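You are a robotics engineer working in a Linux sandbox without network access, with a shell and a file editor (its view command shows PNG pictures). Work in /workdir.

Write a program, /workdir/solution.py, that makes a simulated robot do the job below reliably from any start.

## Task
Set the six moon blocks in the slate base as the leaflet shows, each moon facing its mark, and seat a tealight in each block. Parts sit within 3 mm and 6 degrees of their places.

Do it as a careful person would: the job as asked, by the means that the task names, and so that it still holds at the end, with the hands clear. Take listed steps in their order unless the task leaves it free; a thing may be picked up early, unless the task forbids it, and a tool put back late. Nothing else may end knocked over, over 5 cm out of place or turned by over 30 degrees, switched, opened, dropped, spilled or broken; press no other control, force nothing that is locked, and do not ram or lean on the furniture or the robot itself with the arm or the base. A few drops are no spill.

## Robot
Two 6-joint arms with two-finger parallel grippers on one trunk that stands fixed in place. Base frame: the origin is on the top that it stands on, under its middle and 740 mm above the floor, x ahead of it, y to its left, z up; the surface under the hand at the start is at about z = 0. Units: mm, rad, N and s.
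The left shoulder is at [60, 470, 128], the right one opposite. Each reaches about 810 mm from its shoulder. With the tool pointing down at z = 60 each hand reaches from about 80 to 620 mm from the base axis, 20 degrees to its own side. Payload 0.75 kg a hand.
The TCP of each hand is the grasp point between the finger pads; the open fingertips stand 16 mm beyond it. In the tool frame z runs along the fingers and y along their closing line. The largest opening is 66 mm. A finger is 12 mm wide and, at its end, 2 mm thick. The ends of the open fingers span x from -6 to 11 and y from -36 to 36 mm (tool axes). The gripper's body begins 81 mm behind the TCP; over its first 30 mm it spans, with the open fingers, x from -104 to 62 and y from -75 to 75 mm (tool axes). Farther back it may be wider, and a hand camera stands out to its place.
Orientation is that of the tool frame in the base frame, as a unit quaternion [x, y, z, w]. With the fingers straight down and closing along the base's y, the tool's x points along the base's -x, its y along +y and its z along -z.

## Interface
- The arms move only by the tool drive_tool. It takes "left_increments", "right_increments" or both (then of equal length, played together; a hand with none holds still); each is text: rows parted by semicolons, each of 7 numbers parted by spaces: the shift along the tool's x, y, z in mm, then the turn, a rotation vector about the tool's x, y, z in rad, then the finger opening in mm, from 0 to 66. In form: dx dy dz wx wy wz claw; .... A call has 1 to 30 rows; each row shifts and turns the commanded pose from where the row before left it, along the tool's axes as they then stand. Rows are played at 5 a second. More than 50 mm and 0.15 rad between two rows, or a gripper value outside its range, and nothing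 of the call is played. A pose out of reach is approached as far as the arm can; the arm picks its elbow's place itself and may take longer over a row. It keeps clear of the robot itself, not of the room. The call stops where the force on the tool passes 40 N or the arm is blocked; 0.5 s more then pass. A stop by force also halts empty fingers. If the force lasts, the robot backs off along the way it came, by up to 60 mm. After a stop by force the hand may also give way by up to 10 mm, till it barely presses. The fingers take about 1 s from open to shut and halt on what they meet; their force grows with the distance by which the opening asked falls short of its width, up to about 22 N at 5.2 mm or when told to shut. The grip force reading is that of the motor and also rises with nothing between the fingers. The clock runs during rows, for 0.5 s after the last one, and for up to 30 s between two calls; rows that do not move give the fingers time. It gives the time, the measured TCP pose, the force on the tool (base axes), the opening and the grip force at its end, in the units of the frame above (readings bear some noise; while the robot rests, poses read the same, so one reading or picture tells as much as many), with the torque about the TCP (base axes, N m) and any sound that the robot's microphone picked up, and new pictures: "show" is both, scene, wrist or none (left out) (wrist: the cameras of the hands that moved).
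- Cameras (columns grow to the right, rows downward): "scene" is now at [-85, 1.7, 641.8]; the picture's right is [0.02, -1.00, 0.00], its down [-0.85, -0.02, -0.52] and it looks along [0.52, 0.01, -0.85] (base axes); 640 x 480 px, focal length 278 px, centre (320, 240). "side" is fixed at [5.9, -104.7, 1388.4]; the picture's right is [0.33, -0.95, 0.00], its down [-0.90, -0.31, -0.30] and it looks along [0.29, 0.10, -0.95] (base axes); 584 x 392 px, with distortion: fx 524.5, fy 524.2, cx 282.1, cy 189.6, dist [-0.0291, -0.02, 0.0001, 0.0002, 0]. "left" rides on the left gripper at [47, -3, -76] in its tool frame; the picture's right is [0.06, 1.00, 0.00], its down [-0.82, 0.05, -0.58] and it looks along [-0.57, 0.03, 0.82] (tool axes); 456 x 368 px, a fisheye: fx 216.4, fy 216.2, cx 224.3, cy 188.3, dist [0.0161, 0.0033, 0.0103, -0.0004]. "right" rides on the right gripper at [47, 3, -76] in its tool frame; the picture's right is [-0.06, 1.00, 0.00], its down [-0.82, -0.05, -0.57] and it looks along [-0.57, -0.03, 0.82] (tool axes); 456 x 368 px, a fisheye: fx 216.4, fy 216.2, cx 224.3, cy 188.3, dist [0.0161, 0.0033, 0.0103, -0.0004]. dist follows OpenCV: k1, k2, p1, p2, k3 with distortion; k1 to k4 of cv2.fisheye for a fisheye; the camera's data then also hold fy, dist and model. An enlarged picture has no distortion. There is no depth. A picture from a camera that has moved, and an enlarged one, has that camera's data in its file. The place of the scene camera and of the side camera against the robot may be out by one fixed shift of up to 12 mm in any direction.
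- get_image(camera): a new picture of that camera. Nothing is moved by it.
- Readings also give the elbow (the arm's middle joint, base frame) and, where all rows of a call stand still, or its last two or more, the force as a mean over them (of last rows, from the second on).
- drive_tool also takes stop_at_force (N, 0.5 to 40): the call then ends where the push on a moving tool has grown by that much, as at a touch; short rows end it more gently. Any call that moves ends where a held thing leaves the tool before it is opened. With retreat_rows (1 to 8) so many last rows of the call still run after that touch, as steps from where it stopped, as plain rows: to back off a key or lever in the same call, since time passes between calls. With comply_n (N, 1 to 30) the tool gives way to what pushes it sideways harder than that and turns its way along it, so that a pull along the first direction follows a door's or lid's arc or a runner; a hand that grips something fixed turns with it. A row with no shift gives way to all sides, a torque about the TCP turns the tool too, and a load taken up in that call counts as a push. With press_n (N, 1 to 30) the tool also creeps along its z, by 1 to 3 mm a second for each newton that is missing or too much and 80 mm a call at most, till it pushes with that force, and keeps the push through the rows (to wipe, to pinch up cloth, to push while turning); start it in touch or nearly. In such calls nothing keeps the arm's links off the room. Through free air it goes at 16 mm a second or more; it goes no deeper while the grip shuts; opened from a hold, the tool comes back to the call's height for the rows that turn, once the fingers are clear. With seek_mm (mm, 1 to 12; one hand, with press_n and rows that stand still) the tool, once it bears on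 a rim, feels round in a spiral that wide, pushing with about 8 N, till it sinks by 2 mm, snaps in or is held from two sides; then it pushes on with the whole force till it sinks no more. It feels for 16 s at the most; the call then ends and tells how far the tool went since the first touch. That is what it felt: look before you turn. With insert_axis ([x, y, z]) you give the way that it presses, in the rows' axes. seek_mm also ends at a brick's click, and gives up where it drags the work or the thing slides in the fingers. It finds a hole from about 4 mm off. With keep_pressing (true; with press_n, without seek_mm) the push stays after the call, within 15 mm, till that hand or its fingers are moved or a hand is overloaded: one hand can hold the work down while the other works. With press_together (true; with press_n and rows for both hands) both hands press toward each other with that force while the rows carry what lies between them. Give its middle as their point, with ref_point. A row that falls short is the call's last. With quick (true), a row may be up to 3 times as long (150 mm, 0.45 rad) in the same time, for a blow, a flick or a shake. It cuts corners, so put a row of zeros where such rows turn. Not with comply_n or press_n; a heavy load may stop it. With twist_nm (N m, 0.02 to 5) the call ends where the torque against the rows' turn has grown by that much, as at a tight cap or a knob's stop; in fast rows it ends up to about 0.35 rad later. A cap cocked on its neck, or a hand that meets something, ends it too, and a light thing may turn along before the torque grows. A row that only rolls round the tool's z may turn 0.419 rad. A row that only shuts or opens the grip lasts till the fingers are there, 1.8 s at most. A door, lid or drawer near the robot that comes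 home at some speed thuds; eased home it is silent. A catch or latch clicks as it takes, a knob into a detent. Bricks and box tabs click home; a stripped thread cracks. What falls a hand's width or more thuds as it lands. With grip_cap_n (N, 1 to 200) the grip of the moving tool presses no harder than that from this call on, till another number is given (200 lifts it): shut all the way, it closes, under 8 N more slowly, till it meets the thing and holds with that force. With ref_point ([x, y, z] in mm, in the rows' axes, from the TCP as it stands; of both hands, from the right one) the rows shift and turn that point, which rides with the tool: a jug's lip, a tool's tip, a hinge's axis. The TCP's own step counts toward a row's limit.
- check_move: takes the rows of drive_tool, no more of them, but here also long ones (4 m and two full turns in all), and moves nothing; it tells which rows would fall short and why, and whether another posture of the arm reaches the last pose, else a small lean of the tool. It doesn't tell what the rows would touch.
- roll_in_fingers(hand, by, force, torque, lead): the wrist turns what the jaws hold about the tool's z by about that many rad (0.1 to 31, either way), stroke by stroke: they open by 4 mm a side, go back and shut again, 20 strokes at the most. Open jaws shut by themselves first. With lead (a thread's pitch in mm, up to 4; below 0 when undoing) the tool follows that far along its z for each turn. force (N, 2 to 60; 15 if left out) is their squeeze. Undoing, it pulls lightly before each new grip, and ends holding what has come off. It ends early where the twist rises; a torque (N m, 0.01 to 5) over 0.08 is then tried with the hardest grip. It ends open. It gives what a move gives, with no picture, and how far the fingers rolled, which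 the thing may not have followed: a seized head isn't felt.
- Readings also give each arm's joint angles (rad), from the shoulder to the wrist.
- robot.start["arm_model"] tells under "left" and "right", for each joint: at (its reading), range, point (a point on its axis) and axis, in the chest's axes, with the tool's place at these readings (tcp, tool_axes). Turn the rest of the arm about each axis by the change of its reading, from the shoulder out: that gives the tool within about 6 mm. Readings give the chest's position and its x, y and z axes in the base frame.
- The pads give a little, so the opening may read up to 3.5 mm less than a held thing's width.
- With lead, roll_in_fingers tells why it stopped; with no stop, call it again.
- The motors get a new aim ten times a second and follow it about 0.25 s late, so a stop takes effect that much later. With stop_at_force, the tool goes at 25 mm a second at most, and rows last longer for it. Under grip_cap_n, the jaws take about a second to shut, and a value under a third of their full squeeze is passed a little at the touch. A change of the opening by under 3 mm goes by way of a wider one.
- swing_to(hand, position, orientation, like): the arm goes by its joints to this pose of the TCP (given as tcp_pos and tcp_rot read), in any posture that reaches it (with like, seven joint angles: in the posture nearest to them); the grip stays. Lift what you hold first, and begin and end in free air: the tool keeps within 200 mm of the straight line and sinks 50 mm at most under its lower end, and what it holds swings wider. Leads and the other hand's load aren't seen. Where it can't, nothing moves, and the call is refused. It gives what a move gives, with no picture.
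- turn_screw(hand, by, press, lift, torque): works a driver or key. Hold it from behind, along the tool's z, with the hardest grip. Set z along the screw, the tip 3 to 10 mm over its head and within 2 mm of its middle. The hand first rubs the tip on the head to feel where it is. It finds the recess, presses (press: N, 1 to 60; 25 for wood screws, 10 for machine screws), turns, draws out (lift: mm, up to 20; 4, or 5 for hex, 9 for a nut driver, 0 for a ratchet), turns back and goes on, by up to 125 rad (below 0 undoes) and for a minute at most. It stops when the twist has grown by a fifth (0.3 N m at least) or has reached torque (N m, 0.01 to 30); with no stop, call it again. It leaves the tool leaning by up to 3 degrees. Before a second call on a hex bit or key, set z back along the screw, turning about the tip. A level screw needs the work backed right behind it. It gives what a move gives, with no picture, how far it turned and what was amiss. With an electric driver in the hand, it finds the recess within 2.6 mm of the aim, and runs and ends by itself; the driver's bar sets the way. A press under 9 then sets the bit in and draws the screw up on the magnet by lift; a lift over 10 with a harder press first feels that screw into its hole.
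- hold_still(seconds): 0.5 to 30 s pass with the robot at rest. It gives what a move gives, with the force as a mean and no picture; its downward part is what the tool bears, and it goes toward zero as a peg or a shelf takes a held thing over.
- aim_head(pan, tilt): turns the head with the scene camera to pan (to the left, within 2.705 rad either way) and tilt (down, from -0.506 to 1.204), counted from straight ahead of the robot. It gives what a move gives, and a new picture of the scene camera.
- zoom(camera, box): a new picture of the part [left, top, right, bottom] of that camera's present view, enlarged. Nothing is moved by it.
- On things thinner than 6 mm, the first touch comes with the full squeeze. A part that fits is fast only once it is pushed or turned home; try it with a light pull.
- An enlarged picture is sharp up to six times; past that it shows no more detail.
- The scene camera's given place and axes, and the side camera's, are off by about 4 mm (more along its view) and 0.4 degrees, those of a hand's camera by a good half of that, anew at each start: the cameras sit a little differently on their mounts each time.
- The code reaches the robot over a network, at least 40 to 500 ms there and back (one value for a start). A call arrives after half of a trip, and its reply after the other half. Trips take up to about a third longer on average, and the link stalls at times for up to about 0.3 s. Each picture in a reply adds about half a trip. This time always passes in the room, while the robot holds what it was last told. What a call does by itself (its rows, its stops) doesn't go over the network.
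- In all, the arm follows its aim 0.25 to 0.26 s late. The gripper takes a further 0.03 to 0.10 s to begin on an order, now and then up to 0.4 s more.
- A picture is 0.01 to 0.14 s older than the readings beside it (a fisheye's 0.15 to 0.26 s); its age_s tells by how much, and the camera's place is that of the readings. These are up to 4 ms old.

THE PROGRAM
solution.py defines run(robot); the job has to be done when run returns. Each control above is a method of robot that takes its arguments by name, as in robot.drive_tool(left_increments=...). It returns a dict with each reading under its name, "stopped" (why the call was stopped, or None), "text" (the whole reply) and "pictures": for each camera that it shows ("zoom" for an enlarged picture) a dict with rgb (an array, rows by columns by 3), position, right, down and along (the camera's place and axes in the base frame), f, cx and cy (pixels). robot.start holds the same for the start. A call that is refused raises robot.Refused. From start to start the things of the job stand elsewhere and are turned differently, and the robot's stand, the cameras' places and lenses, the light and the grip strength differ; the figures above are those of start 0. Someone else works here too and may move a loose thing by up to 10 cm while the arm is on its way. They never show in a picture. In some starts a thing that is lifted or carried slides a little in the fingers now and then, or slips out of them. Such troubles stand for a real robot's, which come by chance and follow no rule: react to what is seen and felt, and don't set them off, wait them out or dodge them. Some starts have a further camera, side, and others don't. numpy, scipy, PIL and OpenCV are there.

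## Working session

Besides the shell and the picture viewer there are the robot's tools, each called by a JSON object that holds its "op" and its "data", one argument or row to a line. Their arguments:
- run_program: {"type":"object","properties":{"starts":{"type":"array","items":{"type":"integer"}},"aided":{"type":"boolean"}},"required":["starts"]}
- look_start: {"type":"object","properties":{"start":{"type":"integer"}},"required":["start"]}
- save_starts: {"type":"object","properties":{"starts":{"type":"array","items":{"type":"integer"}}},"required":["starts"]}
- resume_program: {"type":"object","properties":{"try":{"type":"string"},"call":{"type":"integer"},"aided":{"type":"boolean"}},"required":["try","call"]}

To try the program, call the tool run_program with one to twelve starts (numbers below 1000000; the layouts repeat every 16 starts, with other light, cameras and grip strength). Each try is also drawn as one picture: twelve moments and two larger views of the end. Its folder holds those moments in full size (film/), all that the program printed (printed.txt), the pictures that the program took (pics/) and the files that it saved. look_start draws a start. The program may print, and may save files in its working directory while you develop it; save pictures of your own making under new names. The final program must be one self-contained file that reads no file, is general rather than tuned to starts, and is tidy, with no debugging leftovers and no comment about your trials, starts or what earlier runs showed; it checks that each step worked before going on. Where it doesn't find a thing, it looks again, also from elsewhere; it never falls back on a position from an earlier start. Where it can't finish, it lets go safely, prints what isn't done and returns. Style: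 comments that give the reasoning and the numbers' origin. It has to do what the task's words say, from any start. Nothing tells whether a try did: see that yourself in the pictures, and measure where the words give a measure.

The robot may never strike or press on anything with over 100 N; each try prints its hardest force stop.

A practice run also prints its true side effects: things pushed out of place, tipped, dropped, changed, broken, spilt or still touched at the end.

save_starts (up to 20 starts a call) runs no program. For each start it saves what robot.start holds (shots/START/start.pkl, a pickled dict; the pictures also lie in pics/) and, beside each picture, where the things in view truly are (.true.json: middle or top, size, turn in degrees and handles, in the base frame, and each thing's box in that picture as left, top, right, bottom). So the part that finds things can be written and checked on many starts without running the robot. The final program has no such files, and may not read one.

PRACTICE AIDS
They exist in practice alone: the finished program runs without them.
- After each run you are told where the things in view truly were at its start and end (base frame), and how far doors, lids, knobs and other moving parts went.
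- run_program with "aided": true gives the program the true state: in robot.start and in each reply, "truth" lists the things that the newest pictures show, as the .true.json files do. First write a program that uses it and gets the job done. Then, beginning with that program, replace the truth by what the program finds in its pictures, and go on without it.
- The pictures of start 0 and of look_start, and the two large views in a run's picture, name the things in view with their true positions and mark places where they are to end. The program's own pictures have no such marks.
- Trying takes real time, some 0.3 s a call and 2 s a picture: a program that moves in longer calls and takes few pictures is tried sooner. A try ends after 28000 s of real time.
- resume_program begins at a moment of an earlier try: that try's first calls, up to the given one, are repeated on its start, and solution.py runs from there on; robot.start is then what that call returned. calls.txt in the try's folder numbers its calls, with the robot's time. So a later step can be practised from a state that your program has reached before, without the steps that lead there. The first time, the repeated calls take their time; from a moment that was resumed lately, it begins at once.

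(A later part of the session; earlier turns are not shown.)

```bash
cd /workdir; cat src/p4_arm.py src/p5_hand.py
```

```text
# ---------------------------------------------------------------- the arms
# Links and limits are those of robot.start["arm_model"]. Joints: waist, shoulder, elbow,
# forearm roll, wrist pitch, wrist roll. The left arm counts its waist and rolls the other way.
UPPER_ARM, FOREARM, WRIST_TO_TCP, ELBOW_BEND = 305.85, 300.0, 199.7, 0.196
# The limits leave 0.13 rad for the joints' errors, and keep elbow and wrist from stretching out.
LOWEST = np.array([-2.92, -1.68, 0.70, -2.92, 0.30, -2.92])
HIGHEST = np.array([2.92, 1.09, 2.97, 2.92, 2.06, 2.92])
STRETCHED, FOLDED = 0.5, 2.14               # in passing, the elbow may open and the wrist fold this far
# How far an order has to lead each joint before it moves, as measured by small steps to and fro.
FRICTION = np.array([2.5, 10, 8, 3, 3.5, 3]) / 1000
FULL_OPENING = 66.0
DOWN = turn(1, np.pi)                       # the fingers straight down


def spaced(path, length=30.0, angle=0.13):
    """Poses along a fine path, a row apart; the first and last rows are shorter, to ease."""
    steps = untwist(inv(path[:-1]) @ path[1:])
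    rows = np.r_[0, np.cumsum(np.maximum(norm(steps[:, :3]) / length, norm(steps[:, 3:]) / angle) + 1e-9)]
    count = int(np.ceil(rows[-1])) + 2
    pace = np.minimum(np.minimum(np.arange(count) + 1, count - np.arange(count)), 3)
    marks = np.cumsum(pace) / pace.sum() * rows[-1]
    k = np.clip(np.searchsorted(rows, marks) - 1, 0, len(steps) - 1)
    return path[k] @ twist(steps[k] * ((marks - rows[k]) / np.diff(rows)[k])[:, None])


class Arm:
    """Moves one arm by true poses: those in the map, as against those that its motors read."""

    def __init__(self, robot, hand):
        self.robot, self.hand = robot, hand
        self.shoulder = np.add(robot.start["chest position"], robot.start["arm_model"][hand]["point"][1])
        self.mirror = np.array([-1, 1, 1, -1, 1, -1]) if hand == "left" else np.ones(6)
        self.read(robot.start)
        # The last posture ordered, the way each joint last moved, and the order's lead apart from friction.
        self.order, self.sense, self.sag = self.motors, np.zeros(6), np.zeros(6)
        self.opening = FULL_OPENING
        self.lessons, self.weights, self.trim = [], np.zeros(12), np.zeros(6)
        self.shunned = []                   # poses that were part of a step that failed

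    # ---- kinematics

    def elbow_frame(self, q):
        return (shift(*self.shoulder) @ turn(2, q[..., 0]) @ turn(1, q[..., 1] + ELBOW_BEND)
                @ shift(z=UPPER_ARM) @ turn(1, q[..., 2] - ELBOW_BEND))

    def tool(self, q):
        return (self.elbow_frame(q) @ shift(z=FOREARM) @ turn(2, q[..., 3]) @ turn(1, q[..., 4])
                @ turn(2, q[..., 5]) @ shift(z=WRIST_TO_TCP))

    def joints(self, T):
        """The posture with the elbow up. Out of reach it has the elbow straight."""
        wrist = T[..., :3, 3] - WRIST_TO_TCP * T[..., :3, 2] - self.shoulder
        bend = np.arccos(np.clip((norm(wrist) ** 2 - UPPER_ARM ** 2 - FOREARM ** 2) / (2 * UPPER_ARM * FOREARM), -1, 1))
        lean = (np.arctan2(norm(wrist[..., :2]), wrist[..., 2])
                - np.arctan2(FOREARM * np.sin(bend), UPPER_ARM + FOREARM * np.cos(bend)))
        q = np.stack([np.arctan2(wrist[..., 1], wrist[..., 0]), lean - ELBOW_BEND, bend + ELBOW_BEND], -1)
        R = inv(self.elbow_frame(q)) @ T
        return np.concatenate([q, np.stack([np.arctan2(R[..., 1, 2], R[..., 0, 2]), lean_of(R),
                                            np.arctan2(R[..., 2, 1], -R[..., 2, 0])], -1)], -1)

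    def strain(self, T):
        """A cost for holding the tool so: it grows as the arm stretches, and is endless past a limit."""
        q = self.joints(T)
        cost = (np.maximum(1.2 - q[..., 2], 0) / 0.3) ** 2
        for other in self.shunned:
            cost = cost + 2.0 * (norm(q - self.joints(other)) < 0.3)
        return np.where(((q > LOWEST) & (q < HIGHEST)).all(-1), cost, np.inf)

    def excess(self, T):
        """By how much the elbow or the wrist would go past what they may do in passing."""
        q = self.joints(T)
        return np.maximum(STRETCHED - q[..., 2], q[..., 4] - FOLDED)

    # ---- the error of the readings

    def causes(self, q):
        """What the joints' own offsets, a shift of the map and one of the fingers would each add.

        Their sizes are the usual ones: 3 degrees, 8 mm for the scene camera, 3 mm for the hand's.
        """
        T = self.tool(q)
        shifted = [shift(*step) @ T for step in 8 * np.eye(3)] + [T @ shift(*step) for step in 3 * np.eye(3)]
        return np.stack([q * 0 + offset for offset in 0.05 * np.eye(6)]
                        + [wrapped(self.joints(other) - self.joints(T)) for other in shifted], -1)

    def error(self, q):
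        """True joints less read ones. What the last look left unexplained holds near its posture."""
        near = np.exp(-(norm(q - self.lessons[-1][0]) / 0.8) ** 2) if self.lessons else 0 * q[..., 0]
        return self.causes(q) @ self.weights + near[..., None] * self.trim

    def learn(self, T):
        """Takes in that the tool is truly at T now."""
        q = self.joints(T)
        self.lessons.append((q, q - self.motors))
        postures, errors = map(np.array, zip(*self.lessons))
        # Play and bending leave about 0.008 rad a joint unexplained.
        causes = self.causes(postures).reshape(-1, 12) / 0.008
        self.weights = np.linalg.solve(causes.T @ causes + np.eye(12), causes.T @ errors.ravel() / 0.008)
        self.trim = errors[-1] - self.causes(q) @ self.weights

    @property
    def T(self):
        q = self.motors
        for _ in range(3):
            q = self.motors + self.error(q)
        return self.tool(q)

    # ---- driving

    def read(self, reply):
        # The joints give the finer orientation, the TCP's reading the finer position.
        T = self.tool(np.delete(reply[self.hand + "_joint angles"], 2) * self.mirror)
        self.motors = self.joints(pose(T[:3, :3], reply[self.hand + "_tcp_pos"]))
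        self.width = reply[self.hand + "_width"]

    def play(self, orders):
        """Sends these postures as rows."""
        for part in np.array_split(orders, (len(orders) + 29) // 30):
            aims = self.tool(np.vstack([self.order, part]))
            rows = "; ".join(" ".join(f"{value:.5f}" for value in [*step, self.opening])
                             for step in untwist(inv(aims[:-1]) @ aims[1:]))
            reply = self.robot.drive_tool(**{self.hand + "_increments": rows})
            self.read(reply)
            self.order = part[-1]
            if reply["stopped"] or "as far as the arm can" in reply["text"]:
                self.order = self.motors
                raise Trouble(f"the {self.hand} arm fell short: {reply['stopped'] or 'out of reach'}")

    def follow(self, path, length=30.0, touching=False):
        """Drives along true poses in rows of this length, leading each joint against its friction."""
        q = self.joints(spaced(np.concatenate([[self.T], path]), length))
        orders, turning_point = [], self.motors
        for posture in q - self.error(q):
            ahead = posture - turning_point
            moves = (ahead * self.sense > 0) | (np.abs(ahead) > 0.0015)
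            self.sense = np.where(moves, np.sign(ahead), self.sense)
            turning_point = np.where(moves, posture, turning_point)
            orders.append(posture + self.sag + self.sense * FRICTION)
        # The soft joints take about a second to come to rest.
        self.play(np.array(orders + orders[-1:] * 2))
        if not touching:
            self.sag = self.order - self.motors - self.sense * FRICTION

    def swung(self, T, angle):
        """T as a turn of the waist would carry it."""
        return shift(*self.shoulder) @ turn(2, angle) @ shift(*-self.shoulder) @ T

    def set_fingers(self, opening):
        self.opening = opening
        self.play(np.array([self.order] * 4))


# ---------------------------------------------------------------- the hands
FINGERTIP = 16.0                            # beyond the TCP
MARGIN = 20.0                               # covers the arm's errors and its cutting of corners
HOVER = 60.0                                # a grip is begun and ended this far above its place


def hand_points(opening):
    """Points on the fingers, the camera, the gripper's body and the wrist, in the tool's frame."""
    finger = np.vstack([grid(xs, ys, [z]) for z, xs, ys in (
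        (16, (-5, 5), (1,)), (6, (-8, 7), (1, 7)), (-4, (-12, 9), (2, 12)), (-14, (-15, 11), (3, 17)),
        (-30, (-15, 18), (4, 32)), (-45, (-15, 20), (5, 45)), (-65, (-20, 20), (45,)))]) + [0, opening / 2, 0]
    return np.vstack([finger, finger * [1, -1, 1], grid([32, 62], [-20, 20], [-72]),
                      grid(np.linspace(-104, 62, 6), np.linspace(-75, 75, 5), [-81]),
                      grid([-104, -20, 62], [-75, 0, 75], [-130]), grid([-45, 45], [-45, 45], [-200, -245])])


def opening_for(shape):
    return min(shape.width + 18, FULL_OPENING)


def slipped(v):
    """A held part's shift and turn about the fingertips, where they pinch it."""
    return about([0, 0, FINGERTIP], v)


class Hand(Arm):
    """An arm with its camera, and the part that it holds."""
    # This part of the fisheye's view holds the fingers and the table under them.
    PICTURE_BOX, MIDDLE_BOX = [75, 20, 375, 290], [154, 118, 294, 258]

    def __init__(self, robot, hand, table):
        super().__init__(robot, hand)
        self.table, self.mat = table, None
        self.held, self.grip = None, np.eye(4)          # the held part, and its pose in the tool's frame
        self.mount = inv(self.tool(self.motors)) @ View(robot.start["pictures"][hand], 1.0).given
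        # Parked straight ahead of its shoulder, the arm hides little from the scene camera.
        self.parking = shift(*self.shoulder[:2] + [210, 0], 300) @ DOWN

    # ---- getting about

    def arc(self, stops):
        """A path through these poses, by the joints so as to stay in reach, and just over what is in the way.

        It also gives the room that this path has to spare; that is negative if the margin isn't kept.
        """
        postures, legs = self.joints(stops), []
        for a, b, p, q in zip(stops, stops[1:], postures, postures[1:]):
            count = int(norm(a[:3, 3] - b[:3, 3]) / 15 + np.abs(p - q).max() / 0.12) + 2
            legs.append(self.tool(np.linspace(p, q, count)))
            legs[-1][:, 2, 3] = np.linspace(a[2, 3], b[2, 3], count)
        path, lifts = np.concatenate(legs), np.arange(0.0, 200.0, 10.0)
        room = self.table.clearance(shift(z=lifts)[:, None] @ path, self.body(), self.held)
        enough = room >= np.minimum(MARGIN, room[-1] - 0.5)
        need = lifts[np.argmax(enough[::-1].cumprod(0)[::-1], 0)]
        way = np.r_[0, np.cumsum(norm(np.diff(path[:, :2, 3], axis=0)))]
        path = shift(z=(need - np.maximum(np.abs(way - way[:, None]) - 15, 0)).max(1)) @ path
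        spare = room[-1].min() - min(MARGIN, room[-1, [0, -1]].min() - 1)
        strained = self.excess(path).max() > max(0, self.excess(stops).max() + 0.05)
        return np.concatenate([path, stops[-1:]]), -np.inf if strained else spare

    def route(self, goal):
        """To get round the pole or the leaflet, the arm draws in toward its shoulder or its parking place."""
        ends = np.array([self.T, goal])
        out = ends[:, :2, 3] - self.shoulder[:2]
        detours = [shift(*(-unit(out) * np.clip(norm(out) - 260, 0, pull)[:, None]).T) @ ends for pull in (0, 60, 120, 200)]
        detours.append([shift(*self.parking[:2, 3], ends[:, 2, 3].max()) @ DOWN])
        best, most = None, -MARGIN / 2
        for detour in detours:
            path, spare = self.arc(np.array([ends[0], *detour, goal]))
            if spare >= 0:
                return path
            if spare > most:
                best, most = path, spare
        if best is None:
            raise Trouble(f"the {self.hand} hand has no free way")
        return best

    def travel(self, goal):
        self.follow(self.route(goal))

    def park(self):
        if norm(self.T[:3, 3] - self.parking[:3, 3]) > 40:
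            self.travel(self.parking)

    # ---- looking

    def picture(self, box=PICTURE_BOX):
        view = View(self.robot.zoom(camera=self.hand, box=box)["pictures"]["zoom"], self.mat)
        self.mat = view.mat
        return view

    def fingers(self, T):
        return [(FingerShape(side, self.width), T) for side in (-1, 1)]

    def find_mount(self):
        """The camera sits some millimetres off its given place; the fingertips show by how much."""
        view, given, fingers = self.picture(), self.mount, self.fingers(np.eye(4))
        fit = Fit(lambda x: [(view, shift(*x) @ given, fingers, [0, 1])], [3, 3, 3], (20, 14, 9, 6, 4, 3, 2))
        self.mount = shift(*fit.x) @ given
        note("mount", dict(x=fit.x))

    def roughly(self, view, members, wanted, moved, spread, count):
        """A random search for the twist x that best lays outlines, moved by moved(x), on the picture.

        The members' poses, and what `moved` gives, are in the tool's frame.
        """
        back, up = inv(self.mount), self.T[2, :3] @ self.mount[:3, :3]
        scene, edges = [(shape, back @ T) for shape, T in members], [np.zeros((0, 7))]
        for k in wanted:
            part, T = outline_in(view, scene, k, up), members[k][1]
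            edges.append(np.c_[apply(T, part[:, :3]), part[:, 3:6] @ T[:3, :3].T, part[:, 6]])
        edges = np.vstack(edges)
        if len(edges) < 10:
            return np.zeros(6)
        edges = edges[::1 + len(edges) // 300]

        def score(guesses, blur):
            return in_batches(view.match, back @ moved(guesses), edges, blur) - 0.004 * norm(guesses / spread) ** 2

        guesses = spread * self.table.rng.standard_normal((count, 6))
        return narrow(score, guesses, (5, 4, 3, 2, 2, 1.5), self.table.rng)[0]

    def leeway(self, part, widened):
        """By how much a part may be shifted and turned from where the hand expects it."""
        if not self.held:
            sliding = np.array([6, 6, 6, 0.1, 0.1, 0.1]) * (1 + widened / 2)
        elif widened:
            sliding = np.array([8, 1.5, 8, 0.03, 0.25, 0.03])
        else:
            sliding = np.array([0.15, 0.5, 3] if part.shape is TEALIGHT else [3, 1.5, 3])
            sliding = np.r_[sliding, 0.03, 0.07, 0.03]
        # A disc tells little of its distance and lean, so at first it is taken to slide only downward.
        if part and part.shape is TEALIGHT and not widened:
            sliding[3:] = 0.003
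        return sliding

    def match(self, view, things, part, widened):
        """Fits to a picture the hand's pose, x[:6], the part's in the hand, x[6:12], and three things' places."""
        guess, practised = self.T, len(self.lessons) > 1

        def members(x):
            T = guess @ twist(x[:6])
            return ([(thing.shape, slid(thing.T, v)) for thing, v in zip(things, x[12:].reshape(-1, 3))]
                    + [(thing.shape, thing.T) for thing in things[3:]]
                    + ([(part.shape, T @ slipped(x[6:12]) @ self.grip)] if part else []) + self.fingers(T))

        # At first the hand may be 15 mm and 6 degrees off; later looks find it within a third of that.
        doubt = np.repeat([4, 0.02] if practised and not widened else [9, 0.05], 3)
        sliding, x = self.leeway(part, widened), np.zeros(21)
        nearby = [(shape, inv(guess) @ T) for shape, T in members(x)]
        wanted = [k for k, thing in enumerate(things) if thing.shape is not LEAFLET and not thing.askew]
        x[:6] = self.roughly(view, nearby, wanted, lambda x: inv(twist(x)), doubt, 2000 if doubt[0] < 5 else 10000)
        if part:
            wanted.append(len(things))
            x[6:12] = self.roughly(view, nearby, wanted[-1:], slipped, sliding, 8000 if sliding[0] > 5 else 2000)
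        return Fit(lambda x: [(view, guess @ twist(x[:6]) @ self.mount, members(x), wanted)],
                   np.r_[doubt, sliding, [0.5, 0.5, 0.005] * 3], (6, 4, 3, 2, 2), x)

    def look(self, target=None):
        """Finds the hand's true pose, how it holds its part, and the places of what is near."""
        view, guess, table, part = self.picture(), self.T, self.table, self.held
        if target and target.askew and not part:
            # The map has an askew thing only roughly, so it is measured from the hand, like a held one.
            part, self.grip = target, inv(guess) @ target.T
        things = sorted((thing for thing in table.things if thing is not part), key=lambda thing: (
            thing is not target, thing.shape.distance(apply(inv(thing.T), guess[:3, 3]))))
        count = len(things)
        for widened in False, True:
            fit = self.match(view, things, part, widened)
            note("look", locals())
            whole = fit.support(*range(count), unseen=1)
            if part and fit.support(count, unseen=0) < 0.6:
                astray = part
            # The blocks that stand in the base may hide nearly all of it; then they speak for it.
            elif target in things and fit.support(0, unseen=1) < 0.5 and not (target.shape is BASE and whole > 0.7):
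                astray = target
            elif whole < 0.45:
                astray = None
            else:
                break
        else:
            if astray and not self.held:
                table.forget(astray)
                self.look()
            raise Trouble(f"the {self.hand} hand doesn't find the {astray.shape.name if astray else 'table'} as it should be")
        if fit.support(*range(count)):
            self.learn(guess @ twist(fit.x[:6]))
        if part:
            self.grip = slipped(fit.x[6:12]) @ self.grip
            part.T = self.T @ self.grip
        for thing, v in zip(things, fit.x[12:].reshape(-1, 3)):
            thing.T = slid(thing.T, v)
        camera, fingers = self.T @ self.mount, self.fingers(self.T)
        if target and not self.held and table.turned_over(target, view, camera, fingers):
            raise Trouble(f"the {target.shape.name} has its top at the other end")
        table.read_moons(view, camera, fingers)
        table.discover(view, camera, False, fingers)

    def inspect(self, block):
        """Reads a block's sides in an enlarged picture; the block stands in the middle of the view."""
        self.look(block)
        self.table.read_moons(self.picture(self.MIDDLE_BOX), self.T @ self.mount, self.fingers(self.T))

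    # ---- taking and setting down

    def holding(self):
        """The pads give, so the opening reads up to 3.5 mm less than the part's width."""
        return bool(self.held) and self.width > self.held.shape.width - 6

    def body(self):
        """Points on the hand and on what it holds, in the tool's frame."""
        if not self.held:
            return hand_points(self.opening)
        return np.vstack([hand_points(self.width), apply(self.grip, self.held.shape.hull_points())])

    def arrive(self, target, goal, height):
        """Goes to at least this height above goal(), well clear of everything, and looks."""
        heights = height + np.arange(0.0, 100.0, 5.0)
        heights = heights[:max(1, np.sum(self.excess(shift(z=heights + 20) @ goal()) < 0))]
        room = self.table.clearance(shift(z=heights) @ goal(), self.body(), self.held)
        above = shift(z=heights[np.argmax(room >= min(MARGIN, room.max()))]) @ goal()
        self.follow(np.concatenate([self.route(self.swung(shift(z=20) @ above, -0.02)), [self.swung(above, -0.006)]]))
        self.look(target)

    def line_up(self, target, goal, height):
        """Comes down to this height above goal() and looks, till little is left to correct.

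        A joint that turns round has play and friction to take up, which costs 1 to 3 mm. So the
        hand only sinks, and the waist stops about 1 mm short and always finishes the same way.
        """
        for _ in range(5):
            above = self.swung(shift(z=height) @ goal(), -0.002)
            start = shift(z=max(self.T[2, 3] - above[2, 3], 18)) @ self.swung(above, -0.012)
            self.follow([start, above], 10)
            self.look(target)
            off = np.abs(apply(self.T, self.feet()) - apply(self.swung(goal(), -0.002), self.feet()))[:, :2].max()
            note("line_up", locals())
            if off < 1.6:
                return

    def feet(self):
        """What has to find its way in, in the tool's frame: the held part's foot, or the fingertips."""
        if not self.held:
            return grid([0], [-20, 20], [FINGERTIP])
        half = BLOCK_SIDE / 2 if self.held.shape in BLOCKS else 0
        return apply(self.grip, grid([-half, half], [-half, half], [0]))

    def sink(self, goal):
        """The last way down. The hand isn't turned any more, and the rest is corrected at once."""
        way = (apply(goal, self.feet()) - apply(self.T, self.feet())).mean(0)
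        self.follow([shift(*way[:2], -3) @ self.T, shift(*way) @ self.T], 5, touching=True)

    def work_in(self, target, goal):
        """Sinks the held part to goal(), and gives how far its foot stays above that.

        Where it stops short, on the rim or by the joints' friction, the aim goes past the goal by
        what the picture shows to be missing. Steps of 2.5 mm keep the push under about 20 N.
        """
        lead = np.zeros(3)
        for _ in range(3):
            self.sink(shift(*lead) @ goal())
            self.look(target)
            miss = apply(self.T, self.feet()) - apply(goal(), self.feet())
            note("entered", dict(locals(), height=miss[:, 2].max()))
            if miss[:, 2].max() < 2:
                break
            lead -= np.clip(miss.mean(0), -2.5, 2.5)
        return miss[:, 2].max()

    def pick(self, thing, grasp):
        """Takes a thing; `grasp` is the tool's pose in the thing's frame."""
        def goal():
            return thing.T @ grasp

        depth = thing.top - apply(goal(), [0, 0, FINGERTIP])[2]
        self.opening = opening_for(thing.shape)
        self.arrive(thing, goal, depth + 30)
        self.line_up(thing, goal, depth + 8)
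        self.sink(goal())
        if (self.T - goal())[2, 3] > 1.5:
            self.sink(goal())
        self.set_fingers(0.0)
        if not -5 < self.width - thing.shape.width < 3:
            raise Trouble(f"the fingers didn't close on the {thing.shape.name}")
        self.held, self.grip = thing, inv(self.T) @ thing.T
        note("gripped", locals())
        self.grip[1, 3] -= apply(self.grip, thing.shape.middle)[1]         # the fingers centre it

    def place(self, target, destination):
        """Seats the held part in the target's pocket or recess; destination() is its pose there."""
        def goal():
            """The fingertips stay above the rim; a part that is held low falls the last bit."""
            T = destination() @ inv(self.grip)
            tips = apply(T, grid([-5, 5], [0], [FINGERTIP]))[:, 2].min() - destination()[2, 3]
            return shift(z=np.clip(RECESS_DEPTH + 0.5 - tips, 0, 3)) @ T

        self.arrive(target, goal, RECESS_DEPTH + 25)
        for _ in range(4):
            if self.table.clearance(goal()[None], hand_points(self.width), self.held, target) < 0:
                raise Trouble(f"the {self.held.shape.name} has turned too far in the fingers")
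            self.line_up(target, goal, RECESS_DEPTH + 8)
            # A part that is more than halfway in drops the rest of the way.
            if self.work_in(target, goal) < RECESS_DEPTH / 2:
                self.held.T = destination()
                return self.let_go()
        raise Trouble(f"the {self.held.shape.name} won't go into its place")

    def put_down(self, destination):
        """Sets the held part on the table, where a few millimetres don't matter."""
        def goal():
            return destination @ inv(self.grip)

        with contextlib.suppress(Trouble):
            self.arrive(None, goal, 25)
        if norm(self.T[:2, 3] - goal()[:2, 3]) > 40 or not self.holding():
            raise Trouble(f"the {self.held.shape.name} didn't get to the free spot")
        self.follow([shift(z=8) @ goal()], 10)
        self.sink(shift(z=-1.5) @ goal())
        self.held.T = shift(*(self.T @ self.grip - destination)[:2, 3]) @ destination
        self.let_go()

    def let_go(self):
        """Opens the fingers, at first no wider than needed, and draws the hand up."""
        self.set_fingers(min(self.width + 19, FULL_OPENING))
        self.held = None
        self.follow([shift(z=45) @ self.T], 15)
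        self.opening = FULL_OPENING
```

```bash
cd /workdir; cat src/p6_plan.py src/p7_job.py; cat /tmp/w.py; cat dev/x_full.py dev/notes.py
```

```text
# ---------------------------------------------------------------- planning
# Leaning the tool about its closing line keeps the pads flat on the part and adds to the reach.
TILTS = np.radians([0, 8, -8, 16, -16, 23, -23, 30, -30, 36, -36, 44, -44, 52, -52])
TURNS = turn(2, np.arange(24) * np.pi / 12)
# Setting a thing down on the way costs as much as a long stretch or a tight squeeze.
DETOUR = 5.0
Move = collections.namedtuple("Move", "cost thing hand grasp end final")


def grasps(shape, tilts):
    """The tool's poses in a part's frame, by the side that it faces and by its lean.

    A block is held 24 mm under its top, near its centre of mass. A tealight is held by its top
    8 mm, so the fingertips stay 2 mm above the block when it is seated.
    """
    depth = 24.0 if shape in BLOCKS else 9.0 - 3 * np.abs(np.sin(tilts))
    height = np.where(np.cos(tilts) > 0, shape.height - depth, depth)
    return TURNS[:, None] @ shift(z=height) @ DOWN @ turn(1, tilts) @ shift(z=-FINGERTIP)


def leaning(angle):
    """A cost for leaning the tool. Past 36 degrees a part's weight works hard against the grip."""
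    return (angle / np.radians(35)) ** 2 + np.maximum(np.degrees(np.abs(angle)) - 36, 0) / 2


def laying(shape, grip):
    """How a part that is held so can be set on the table, and the cost of that.

    Where the grip doesn't let it stand upright, a block is laid on its side, for two more grips
    at 45 degrees. A tealight would roll away so. It is let go at 58 degrees, short of the 64
    at which it balances, and as low as the gripper's body allows; it tips onto its bottom.
    The last resort is to leave a part upside down, in a handier place.
    """
    axis, side = np.r_[0, 0, 0, unit(grip[1, :2]), 0], 90 if shape in BLOCKS else 58
    rests = np.array([shape.resting(twist(angle * axis)) for angle in np.radians([0, side, -side, 180])])
    tools = rests @ inv(grip)
    falls = np.maximum(3 - apply(tools, hand_points(FULL_OPENING))[..., 2].min(1), 0)
    costs = leaning(np.pi - lean_of(tools)) + falls * (5 if shape in BLOCKS else 0.5)
    costs += np.array([0, 1, 1, 4]) * (2 * DETOUR + 2 * leaning(np.pi / 4))
    k = np.argmin(costs)
    return shift(z=falls[k]) @ rests[k], costs[k]


@functools.lru_cache(maxsize=None)
def all_round(shape):
    """Grasps at every lean, and the cost of setting the part down from each."""
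    options = grasps(shape, np.radians(np.arange(-178, 180, 4)))
    return options, np.array([laying(shape, inv(grasp))[1] for grasp in options[0]])


def reaching(hand, poses):
    """A cost for the arm's strain at these poses and above them."""
    return np.maximum(hand.strain(poses), hand.strain(shift(z=HOVER) @ poses))


def crowding(table, poses, opening, *without):
    """A cost for having the hand at these poses: it grows as other things come near."""
    room = table.clearance(poses, hand_points(opening), *without)
    return np.where(room > 3, (np.maximum(16 - room, 0) / 7) ** 2, np.inf)


class Planner:
    """Finds the cheapest next move for one thing."""

    def __init__(self, table, hands, thing):
        self.table, self.hands, self.thing = table, hands, thing
        self.grasps = grasps(thing.shape, TILTS)
        self.sides = np.arange(0, len(TURNS), 6 if thing.shape in BLOCKS else 1)
        self.taking = self.costs(thing.T)[0]

    def gripping(self, T, grasps):
        """The cost of these grasps on the thing at the pose T, for each hand."""
        tools, middle = T @ grasps, apply(T, self.thing.shape.middle)
        costs = np.stack([reaching(hand, tools) for hand in self.hands])
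        # The hand comes straight down, so its closing line has to be nearly level.
        slant = np.abs(tools[..., 2, 1])
        costs += leaning(np.pi - lean_of(tools)) + np.where(slant < 0.25, (slant / 0.1) ** 2, np.inf)
        reached = np.isfinite(costs).any(0)
        # The fingers may come right down to what a tealight stands in.
        under = [other for other in self.table.things
                 if other.top < middle[2] + 3 and other.shape.distance(apply(inv(other.T), middle)) < 12]
        costs[:, reached] += crowding(self.table, tools[reached], opening_for(self.thing.shape), self.thing, *under)
        return costs

    def costs(self, T):
        """The cost of a grip on the thing at the poses T @ TURNS, by turn, hand, side and lean."""
        return self.gripping(T, self.grasps)[:, (np.arange(len(TURNS))[:, None] + self.sides) % len(TURNS)].swapaxes(0, 1)

    def righting(self, T=None):
        """For a toppled thing, a grip from as near its top end as can be. The move's end is left open."""
        options, later = all_round(self.thing.shape)
        costs = self.gripping(self.thing.T if T is None else T, options[self.sides]) + later
        hand, side, lean = np.unravel_index(np.argmin(costs), costs.shape)
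        return Move(costs.min(), self.thing, self.hands[hand], options[self.sides[side], lean], None, False)

    def setting_down(self, hand):
        """A pose on a free spot that suits the hand's grip on the thing, and its posture."""
        rest = laying(self.thing.shape, hand.grip)[0]
        spots = (self.table.free_spots(self.thing)[:, None] @ TURNS @ rest).reshape(-1, 4, 4)
        tools = spots @ inv(hand.grip)
        costs = (reaching(hand, tools) + norm(hand.joints(tools) - hand.motors) + np.linspace(0, 5, len(spots)))
        reached = np.isfinite(costs)
        costs[reached] += crowding(self.table, tools[reached], FULL_OPENING, self.thing)
        some = np.argsort(costs)[:800:5]
        if lean_of(rest) > np.radians(64):
            costs[some] += [min(self.righting(T).cost, 200) for T in spots[some]]
        if np.isinf(costs[some[0]]):
            raise Trouble(f"there is no room to set the {self.thing.shape.name} down")
        return spots[some[np.argmin(costs[some])]]

    def cheapest(self, T, costs, final):
        """The cheapest move to one of the poses T @ TURNS, which have these costs."""
        total = self.taking + costs
        k, hand, side, lean = np.unravel_index(np.argmin(total), total.shape)
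        return Move(total.min(), self.thing, self.hands[hand], self.grasps[self.sides[side], lean], T @ TURNS[k], final)

    def aside(self, onward=0.0, dislike=lambda poses: 0.0):
        """The cheapest move to a free spot. It counts the next grip there, and `onward` for that grip."""
        best = self.cheapest(self.thing.T, np.full((1, 1, 1, 1), np.inf), False)
        good_enough = self.taking.min() + np.min(onward) + DETOUR + 1.5
        for tried, spot in enumerate(self.table.free_spots(self.thing)):
            if best.cost <= good_enough + (tried / 100) ** 2:
                break
            there = self.costs(spot)
            later = (there + onward).min((1, 2, 3)) + dislike(spot @ TURNS) + DETOUR
            best = min(best, self.cheapest(spot, there + later[:, None, None, None], False), key=lambda move: move.cost)
        return best

    def toward(self, destination):
        """The cheapest move to the destination or on the way there. A tealight has no front."""
        giving = self.costs(destination)[:1 if self.thing.shape in BLOCKS else None]
        if self.table.intruders(self.thing, destination):
            giving += np.inf
        best = self.cheapest(destination, giving, True)
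        if best.cost > self.taking.min() + giving.min() + DETOUR:
            best = min(best, self.aside(giving.min(0)), key=lambda move: move.cost)
        return best


def vantage(table, hands, point, distance, worth=lambda eyes: 0):
    """A hand, and a pose in which its camera looks at a point from a place of much worth."""
    yaw, tilt = grid(np.arange(24) * np.pi / 12, np.radians([-20, -10, 0, 10, 20, 30])).T
    options = []
    for hand in hands:
        cameras = shift(*point) @ turn(2, yaw) @ DOWN @ turn(1, tilt) @ pose(hand.mount[:3, :3]) @ shift(z=-distance)
        tools = cameras @ inv(hand.mount)
        costs = hand.strain(tools) + tilt ** 2 - worth(cameras[:, :3, 3]) + 0.1 * np.abs(hand.joints(tools)[:, 5])
        costs[table.clearance(tools, hand_points(FULL_OPENING)) < 35] = np.inf
        options.append((costs.min(), hand, tools[np.argmin(costs)]))
    cost, hand, T = min(options, key=lambda option: option[0])
    if not np.isfinite(cost):
        raise Trouble("no hand can get a view of the place")
    return hand, T


# ---------------------------------------------------------------- the job
LOOKOUTS = grid([300, 120, 480], [0, 250, -250, 430, -430], [20])       # a hand's picture spans about 300 mm


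def berth(base, block):
    """A block's place in the base, with its moon to the mark."""
    return seat(base, block.shape.phase) @ turn(2, -block.moon_side() * np.pi / 2)


def apart(thing, T):
    """How far a thing's corners are from where they would be at the pose T; a tealight may be turned."""
    points = thing.shape.corners if thing.shape in BLOCKS else [[0, 0, 0], [0, 0, thing.shape.height]]
    return norm(apply(thing.T, points) - apply(T, points)).max()


class Job:
    def __init__(self, robot):
        shoulders = [np.add(robot.start["chest position"], robot.start["arm_model"][hand]["point"][1])
                     for hand in ("left", "right")]
        self.robot, self.table = robot, Table(robot, shoulders)
        self.hands = [Hand(robot, hand, self.table) for hand in ("left", "right")]
        self.peeks, self.lookouts, self.begun = collections.Counter(), list(LOOKOUTS), False

    def park(self, *but):
        for hand in self.hands:
            if hand not in but:
                hand.park()

    def visit(self, hands, point, distance, worth=lambda eyes: 0):
        """Brings the handier of these hands' cameras to look at a point."""
        hand, T = vantage(self.table, hands, point, distance, worth)
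        self.park(hand)
        hand.shunned.append(T)
        hand.travel(T)
        return hand

    def planner(self, thing):
        return Planner(self.table, self.hands, thing)

    # ---- what is done

    def block_is_set(self, pocket):
        base, block = self.table.first(BASE), self.table.first(BLOCKS[pocket])
        return bool(base and block and block.moon_side() is not None and apart(block, berth(base, block)) < 3.5)

    def tealight_in(self, block):
        return next((tealight for tealight in self.table.tealights if apart(tealight, recess(block)) < 2.7), None)

    def loose(self):
        """The blocks that are not set, in the leaflet's order, and the tealights that are not seated."""
        blocks = sorted(self.table.blocks, key=lambda block: block.shape.phase)
        seated = [self.tealight_in(block) for block in blocks]
        return ([block for block in blocks if not self.block_is_set(block.shape.phase)]
                + [tealight for tealight in self.table.tealights if tealight not in seated])

    def undone(self):
        blocks = [self.table.first(shape) for shape in BLOCKS]
        return ([f"the {shape.name} is not set" for k, shape in enumerate(BLOCKS) if not self.block_is_set(k)]
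                + [f"the {shape.name} has no tealight" for shape, block in zip(BLOCKS, blocks)
                   if not (block and self.tealight_in(block))])

    # ---- looking

    def begin(self):
        self.park()
        self.table.first_survey()
        for hand in self.hands:
            hand.find_mount()
        self.begun = True

    def practise(self, hand):
        """Two looks at the base show an arm the errors of its readings."""
        base = self.table.first(BASE)
        near_end = min((seat(base, pocket)[:3, 3] for pocket in (0, 5)), key=lambda end: norm(end - hand.shoulder))
        self.visit([hand], base.middle if hand.lessons else near_end, 280).look()

    def look_around(self):
        """Looks for what the scene camera can't see, from one more place above the table."""
        if not self.lookouts:
            raise GivingUp(f"the {self.table.missing()[0].name} is nowhere to be seen")
        with contextlib.suppress(Trouble):
            self.visit(self.hands, self.lookouts.pop(0), 300).look()

    def find_moon(self, block):
        """Looks at the sides that have not been seen, or else turns one of them to the scene camera."""
        if block.moon.max() < -0.1 or np.sort(block.moon)[-2] >= 0.1:
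            block.moon[:] = 0
        unseen = -turn(2, np.flatnonzero(block.moon > -0.45) * np.pi / 2)[:, :3, 1]

        def worth(eyes):
            return 5 * np.clip(unit(eyes - block.middle) @ block.T[:3, :3] @ unseen.T - 0.25, 0, 0.3).sum(1) / 0.3

        def dislike(poses):
            return 5 * (1 + (unit(poses[:, :3, 3]) * (poses[:, :3, :3] @ unseen[0])).sum(1))

        self.peeks[block] += 1
        if self.peeks[block] % 4:
            self.visit(self.hands, block.middle, 200, worth).inspect(block)
            note("peek", dict(moon=block.moon))
        else:
            self.move(block, None, lambda planner: planner.aside(dislike=dislike))

    # ---- moving things

    def ghosts(self):
        """The blocks as they will stand in the base."""
        return [Thing(shape, seat(self.table.first(BASE), pocket)) for pocket, shape in enumerate(BLOCKS)]

    def out_of_the_way(self, planner, *places):
        """A move to a spot that is far from these places, and handy even when the base is full."""
        def dislike(poses):
            return sum(np.maximum(160 - norm(poses[:, :2, 3] - T[:2, 3]), 0) / 5 for T in places)

        with self.table.pretending(self.table.things + self.ghosts()):
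            return planner.aside(dislike=dislike)

    def walled_in(self):
        """A loose thing that the blocks set before its turn would make hard to get at."""
        bare = [thing for thing in self.table.things if thing.shape in (BASE, LEAFLET)]

        def cost(thing, ghosts):
            with self.table.pretending(bare + ghosts):
                return self.planner(thing).taking.min()

        for thing in self.loose():
            ghosts = self.ghosts()[:thing.shape.phase if thing.shape in BLOCKS else None]
            if cost(thing, ghosts) > cost(thing, []) + DETOUR:
                return thing

    def making_room(self, move, places, plan):
        """The move, or else one that sets aside a neighbour which makes it much dearer."""
        table, loose = self.table, self.loose()
        others = sorted((other for other in table.blocks + table.tealights if other is not move.thing), key=lambda other: (
            other not in loose, min(norm(other.T[:2, 3] - T[:2, 3]) for T in places)))

        def without(things, *instead):
            with table.pretending([thing for thing in table.things if thing not in things] + list(instead)):
                return plan(self.planner(move.thing))

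        for count in range(1, len(others) + 1):
            eased = without(others[:count])
            # What is in its place already is taken out only if nothing else helps.
            if eased.cost + DETOUR < move.cost and (others[count - 1] in loose or np.isinf(move.cost)):
                wrist = move.thing.T @ eased.grasp @ shift(z=-WRIST_TO_TCP)
                for other in others[count - 1::-1]:
                    clearing = self.out_of_the_way(self.planner(other), other.T, wrist, *places)
                    if clearing.cost + without(others[:count], Thing(other.shape, clearing.end)).cost < move.cost:
                        return clearing
                break
        return move

    def move(self, thing, target, plan, *places):
        """Makes the move that plan(planner) gives, or room for it. Its end rides with the target."""
        move = plan(self.planner(thing))
        if move.cost > 2.5 * DETOUR:
            move = self.making_room(move, (thing.T, *places), plan)
        note("plan", locals())
        if np.isinf(move.cost):
            raise Trouble(f"no hand can move the {thing.shape.name} as needed")
        thing, hand = move.thing, move.hand
        self.park(hand)
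        # Should the move fail, the next plan prefers other postures.
        shunned = hand.shunned
        hand.shunned = shunned + [T @ move.grasp for T in (thing.T, move.end) if T is not None]
        relative = inv(target.T) @ move.end if move.final else None
        hand.pick(thing, move.grasp)
        if move.final:
            hand.place(target, lambda: target.T @ relative)
        elif move.end is None:
            self.empty(hand)
        else:
            hand.put_down(move.end)
        hand.shunned = shunned
        hand.park()
        self.table.survey(thing)

    def bring(self, thing, target, destination):
        self.move(thing, target, lambda planner: planner.toward(destination), destination)

    def seat_tealight(self, tealights):
        """Pairs the loose tealights with empty blocks so that few need a detour, and seats the first."""
        empty = [block for block in map(self.table.first, BLOCKS) if not self.tealight_in(block)]
        planners = [self.planner(tealight) for tealight in tealights]
        giving = [planners[0].costs(recess(block)).min(0) for block in empty]
        costs = np.array([[min((planner.taking + give).min(), 2 * DETOUR) for give in giving] for planner in planners])
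        # A tealight that lies askew on a block comes first, as it is in the way of any other.
        k, j = min(zip(*linear_sum_assignment(costs)), key=lambda pair: (tealights[pair[0]].T[2, 3] < 20, pair[1]))
        self.bring(tealights[k], empty[j], recess(empty[j]))

    # ---- the whole

    def step(self):
        """Does the next thing that the map shows to be left, in the leaflet's order."""
        table, base, loose = self.table, self.table.first(BASE), self.loose()
        pocket = next((pocket for pocket in range(6) if not self.block_is_set(pocket)), None)
        unpractised = [hand for hand in self.hands if len(hand.lessons) < 2]
        if not table.missing():
            self.lookouts = list(LOOKOUTS)
        if base and unpractised:
            self.practise(unpractised[0])
        elif table.missing() and (self.lookouts or not base or not loose):
            self.look_around()
        elif toppled := [thing for thing in loose if thing.toppled]:
            self.move(min(toppled, key=lambda thing: self.planner(thing).righting().cost), None, Planner.righting)
        elif pocket is None:
            self.seat_tealight(loose)
        elif not (block := table.first(BLOCKS[pocket])):
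            self.look_around()
        elif block.moon_side() is None:
            self.find_moon(block)
        elif thing := self.walled_in():
            self.move(thing, None, self.out_of_the_way)
        else:
            self.bring(block, base, berth(base, block))

    def empty(self, hand):
        """Sets down what a hand holds. How it comes to rest is in doubt, so it is looked for anew."""
        thing, T = hand.held, self.planner(hand.held).setting_down(hand)
        hand.shunned.append(T @ inv(hand.grip))
        hand.put_down(T)
        self.table.forget(thing)

    def clear_hands(self):
        for hand in self.hands:
            if hand.holding():
                self.empty(hand)
            elif hand.held:
                self.table.forget(hand.held)
                hand.held = None
            if hand.opening == 0:
                hand.let_go()
        self.park()

    def work(self):
        """Twelve moves and about as many looks do the job; the rest of the steps are for mishaps."""
        troubles = 0
        for _ in range(90):
            note("step", locals())
            try:
                if not self.begun:
                    self.begin()
                elif troubles:
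                    self.clear_hands()
                    self.table.survey()
                if not self.undone():
                    return
                self.step()
                troubles = 0
            except (Trouble, self.robot.Refused) as trouble:
                print(trouble)
                troubles += 1
                if troubles == 8:
                    raise GivingUp("eight tries in a row have failed") from trouble


def run(robot):
    job = Job(robot)
    try:
        job.work()
    except GivingUp as reason:
        print(f"Giving up: {reason}.")
    for _ in range(3):
        with contextlib.suppress(Trouble, robot.Refused):
            job.clear_hands()
    print("; ".join(job.undone()) or "All six blocks are set, each with its tealight.")
import sys,pickle,os; sys.path.insert(0,'/workdir/dev')
import core; from core import *
from rec import *
np.set_printoptions(precision=2,suppress=True,linewidth=200)
core.note=lambda *a:None
def wick(view,T):
    pts=grid(np.arange(-7,7.1,.5),np.arange(-7,7.1,.5),[18.]); pts=pts[norm(pts[:,:2])<7.1]
    c=sample(view.rgb,view.pixels(apply(T,pts))); g=c.mean(1)
    m=np.median(c,0)
    return 1-g.min()/np.median(g), m[2]/m[0], np.median(g), view.f/norm(T[:3,3])
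class RB: pass
for run in sys.argv[1:]:
    log=load(run,400 if run.startswith('018') else 45); rb=Replay(log,loose=True); job=Job(rb); tb=job.table
    rb.aim_head(); view=tb.overview(); tb.find_leaflet(view)
    pics=tb.discover(view,tb.camera(view),True,loose=10.)
    W=np.array([wick(v,inv(tb.camera(v))@t.T) for v,t in pics if t.shape is TEALIGHT])
    print(run,'scene',W[:,0],'b/r',W[:,1].mean().round(2),'grey',W[:,2].mean().round(2),end=' ')
    if os.path.exists('runs/%s/looks.pkl'%run):
        K=pickle.load(open('runs/%s/looks.pkl'%run,'rb'))[:4]; H=[]
        for k in K:
            if k['call']>=len(log): continue
            v=View(log[k['call']][2]['pictures']['zoom'],k['mat']); cam=k['guess']@twist(k['x'][:6])@k['mount']
            import state; S=state.shapes(vars(core)); sc=[(S[i],inv(cam)@T) for i,T in k['things']]+[(FingerShape(s,66.),inv(k['mount'])) for s in(1,-1)]
            for j,(sh,T) in enumerate(sc):
                if sh is TEALIGHT and in_sight(v,sc,j,circle(12,18,0,8)[:,:3]).all(): H.append(wick(v,T))
        if H: H=np.array(H); print('hand',np.sort(H[:,0])[:6],'b/r',H[:,1].mean().round(2),'px/mm',H[np.argmin(H[:,0]),3].round(1),end='')
    print(flush=True)
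    if run.startswith('018'):
        for d in pickle.load(open('runs/%s/drops.pkl'%run,'rb')):
            if d['truth']['tilt']==180:
                T=shift(*d['mid']-[0,0,9]); v=View(log[d['n']+1][2]['pictures']['zoom'],d['mat'])
                print('   FLIPPED scene',np.array(wick(v,inv(d['correction']@v.given)@T)),end=' ')
                if 'hn' in d:
                    v=View(log[d['hn']][2]['pictures']['zoom'],d['hmat']); print('hand',np.array(wick(v,inv(d['hT']@d['mount'])@T)),end='')
                print()
import sys, time, traceback; sys.path.insert(0,'/workdir/dev')
from rec import Rec, compare
import notes; notes.G=globals(); note=notes.note
run0=run
def run(robot):
    import builtins
    rb=Rec(robot); t0=time.time(); f=open('notes.txt','w'); p0=builtins.print
    def p(*a,**k): p0(*a,**k,file=f,flush=True)
    def both(*a,**k): p0(*a,**k); p('###',*a,**k)
    notes.print=p; globals()['print']=both
    try: run0(rb)
    except BaseException: both(traceback.format_exc()[-700:])
    finally: rb.save(); import pickle; pickle.dump(notes.LOOKS,open('looks.pkl','wb'))
    both('real %.0f cpu %.0f'%(time.time()-t0,time.process_time()))
"""dev only: logging hooks"""
import numpy as np, cv2, time
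np.set_printoptions(precision=2, suppress=True, linewidth=200)
G={}
cnt=[0]; LOOKS=[]
def deg(x): return np.r_[x[:3],np.degrees(x[3:6])]
def draw(view, scenes, fit, n=0, sc=1):
    im=np.clip(view.rgb*view.mat,0,255).astype(np.uint8)[:,:,::-1].copy()
    im=cv2.resize(im,None,fx=sc,fy=sc,interpolation=cv2.INTER_CUBIC)
    _,cam,mem,_=scenes(fit.x)[n]
    for (m,k),(edges,at,right,w,sl) in getattr(fit,'marks',{}).items():
        if m!=n: continue
        p=view.pixels(G['apply'](G['inv'](cam)@mem[k][1],edges[:,:3])); r=((p-at)*right).sum(1)
        for a,b,c in zip(p,r,w):
            cv2.circle(im,tuple(int(v) for v in np.rint((a+.5)*sc-.5)),1,(0,255,0) if abs(b)<max(1.2,sl[0]) and c>0 else (0,0,255),-1)
    return im
def clock(h): return getattr(h.robot,'last',{}).get('clock',0)
def note(kind,L):
    s=L.get('self'); inv,untwist=G['inv'],G['untwist']
    if kind=='look':
        f=L['fit']; cnt[0]+=1; th=L['things']; t=L['target']; r=s.robot
        tr=[x for x in r.log[-1][2].get('truth',[]) if s.held and x['name'].split()[-1] in s.held.shape.name]
        if tr: c=min((np.array(x['centre']) for x in tr),key=lambda c:np.linalg.norm(c-L['guess'][:3,3]))
        print(f"  L{cnt[0]} t{clock(s)} {s.hand[0]}{' WIDE' if L['widened'] else ''} at {L['guess'][:3,3].round(0)} dT",deg(f.x[:6]).round(1),'sup %d/%d'%(sum(f.found.values()),sum(f.seen.values())),
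              'tgt %.2f %s'%(f.support(0,unseen=-1), (f.x[12:15]*[1,1,57.3]).round(1)) if t else '', '%s %.2f %s'%('held' if s.held else 'askew',f.support(len(th),unseen=-1),deg(f.x[6:12]).round(1)) if L['part'] else '',
              'tru-tcp %s'%(c-r.last[s.hand+'_tcp_pos']).round(0) if tr else '')
        import state; S=state.shapes(G)
        LOOKS.append(dict(call=len(r.log)-1,n=cnt[0],hand=s.hand,guess=L['guess'],mount=s.mount,mat=s.mat,width=s.width,held=s.held and S.index(s.held.shape),grip=s.grip,x=f.x,things=[(S.index(x.shape),x.T) for x in th]))
        if G.get('SAVE',True): cv2.imwrite('look%03d.jpg'%cnt[0],draw(L['view'],f.scenes,f))
    elif kind in('line_up','entered'):
        g=L['goal'](); T=s.T; P=s.grip if s.held else G['shift'](z=16)
        e=(T@P)[:3,3]-(g@P)[:3,3]; r=np.degrees(untwist(T@inv(g))[3:])
        print('    ',kind,'off %.2f'%L.get('off',L.get('height')),e,r,'sag',(s.sag*1000).round(0).tolist(),'F',s.robot.last[s.hand+'_contact_force'])
    elif kind=='gripped':
        print('    gripped w',s.width,'grip err',deg(untwist(inv(s.T)@L['thing'].T@L['grasp'])))
    elif kind=='plan':
        b=L['move']; print('plan',b.thing.shape.name,b.thing.middle[:2].round(0),'' if b.thing is L['thing'] else '(ROOM for %s)'%L['thing'].shape.name,'%.1f'%b.cost,b.hand.hand,'final' if b.final else 'RIGHTING' if b.end is None else 'via %s'%b.end[:2,3],'tilt %.0f'%(180-np.degrees(G['lean_of'](b.grasp))))
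    elif kind in ('check','closeup'):
        sup=L['support']; th=L['thing']
        if kind=='closeup' or sup is None or sup<.8 or L['moved']>1.5: print('  ',kind,th.shape.name,th.middle.round(0),'sup',sup and round(sup,2),(L['T']-th.T)[:2,3],'%.1f'%np.degrees(G['yaw_of'](L['T']@inv(th.T))))
    elif kind=='identify':
        if G.get('VERB'): print('   ident',L['shape'].name,L['thing'].middle.round(0),L['support'])
    elif kind=='step':
        import state; n=len(s.table.robot.log)-1; state.save(s,'state%04d.pkl'%n,G,L['troubles']); print('-- call',n+G.get('CALL0',0),'t',clock(s.hands[0]),'missing',[x.name for x in s.table.missing()],*['ASKEW %s %s %.0f'%(x.shape.name,x.middle.round(0),np.degrees(G['lean_of'](x.T))) for x in s.table.things if x.askew]); s.table.robot.save()if G.get('EVERY') else 0
    else: print(kind,{k:v for k,v in L.items() if k!='self'})
```

```bash
cd /workdir; ls runs; ls runs/*/looks.pkl | wc -l; cat dev/rec.py; du -sh runs; df -h /workdir | tail -1
```

```text
002_start0
003_start0
004_start0
005_start0
006_start0
007_start0
008_start0
009_start0
010_start0
010_start1
011_start0
012_start1
012_start2
013_start1
014_start2
014_start3
014_start4
014_start5
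014_start6
014_start7
014_start8
014_start9
015_start10
015_start11
015_start13
016_start0
016_start12
016_start14
016_start15
016_start2
016_start4
016_start5
016_start9
017_start17
017_start19
017_start22
017_start25
017_start30
017_start31
018_start0
018_start1
018_start14
018_start3
018_start6
018_start9
019_start100
019_start101
019_start106
019_start108
020_start32
020_start35
28
"""dev only: wraps robot, records every call and reply"""
import pickle, time, numpy as np
from scipy.spatial.transform import Rotation as Rot
class Rec:
    def __init__(s, robot):
        s.r = robot; s.start = robot.start; s.Refused = robot.Refused; s.last = robot.start; s.log=[]; s.f=open('log.pkl','wb'); s.add(('start', {}, robot.start))
    def add(s,e):
        pickle.dump(e,s.f); s.f.flush(); s.log.append((e[0],e[1],{k:v for k,v in e[2].items() if k=='truth'}))
    def __getattr__(s, n):
        f = getattr(s.r, n)
        def g(**k):
            t=time.time()
            o = f(**k); o['_real']=time.time()-t; s.add((n, k, o))
            if 'left_tcp_pos' in o: s.last = o
            return o
        return g
    def save(s): pass
def load(run,most=10**9):
    f=open('/workdir/runs/%s/log.pkl'%run,'rb'); out=[]
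    try:
        while len(out)<most:
            e=pickle.load(f)
            if isinstance(e,list): return e[:most]
            out.append(e)
    except EOFError: pass
    return out
def proj(p, X):
    d = np.asarray(X, float) - p['position']
    return np.array([p['cx'] + p['f'] * (d @ p['right']) / (d @ p['along']), p['cy'] + p['f'] * (d @ p['down']) / (d @ p['along'])])
def rows_to(pos, R, tp, tR, w, step=30, ang=0.12, hold=0):
    dv = np.asarray(tp) - pos
    rv = (R.inv() * tR).as_rotvec()
    n = int(max(1, np.ceil(np.linalg.norm(dv) / step), np.ceil(np.linalg.norm(rv) / ang)))
    rows = []
    for i in range(n):
        Ri = R * Rot.from_rotvec(rv * i / n)
        rows.append(list(Ri.inv().apply(dv / n)) + list(rv / n) + [w])
    rows += [[0]*6+[w]]*hold
    return '; '.join(' '.join('%.4f' % v for v in r) for r in rows)
DOWN = Rot.from_quat([0, 1, 0, 0])
def ori(yaw=0, pitch=0):
    return Rot.from_euler('z', yaw, degrees=True) * DOWN * Rot.from_euler('y', pitch, degrees=True)
class Replay:
    """serves a recorded log; zooms are matched by nearest box"""
    class Refused(Exception): pass
    def __init__(s, f, loose=False):
        s.log = pickle.load(open(f, 'rb')) if isinstance(f,str) else f; s.start = s.log[0][2]; s.i = 0; s.loose=loose
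    def __getattr__(s, n):
        def g(**k):
            if s.loose and n=='zoom':
                c=[e for e in s.log[s.i:s.i+40] if e[0]=='zoom' and e[1]['camera']==k['camera']]
                return min(c,key=lambda e:np.abs(np.array(e[1]['box'])-k['box']).sum())[2]
            s.i += 1
            while s.log[s.i][0] != n: s.i += 1
            return s.log[s.i][2]
        return g
def compare(tb, truth):
    out=[]
    for th in tb.things:
        c=[t for t in truth if t['name'].split()[-1] in th.shape.name and (('block' not in t['name']) or t['name'].startswith(th.shape.name[:-6]))]
        if not c: continue
        t=min(c,key=lambda t:np.linalg.norm(np.array(t['centre'])-th.middle))
        yaw=np.degrees(np.arctan2(th.T[1,0],th.T[0,0])); s=th.moon_side() if 'block' in t['name'] else 0
        d=(yaw+90*(s or 0)-t['yaw']+180)%360-180
        if s is None: d=(d+45)%90-45
        out.append((th.shape.name,th.middle-t['centre'],0 if 'tea' in t['name'] else d,s,th.moon))
    return out
5.8G	runs
/dev/vda        252G  7.3G   74G   9% /
```

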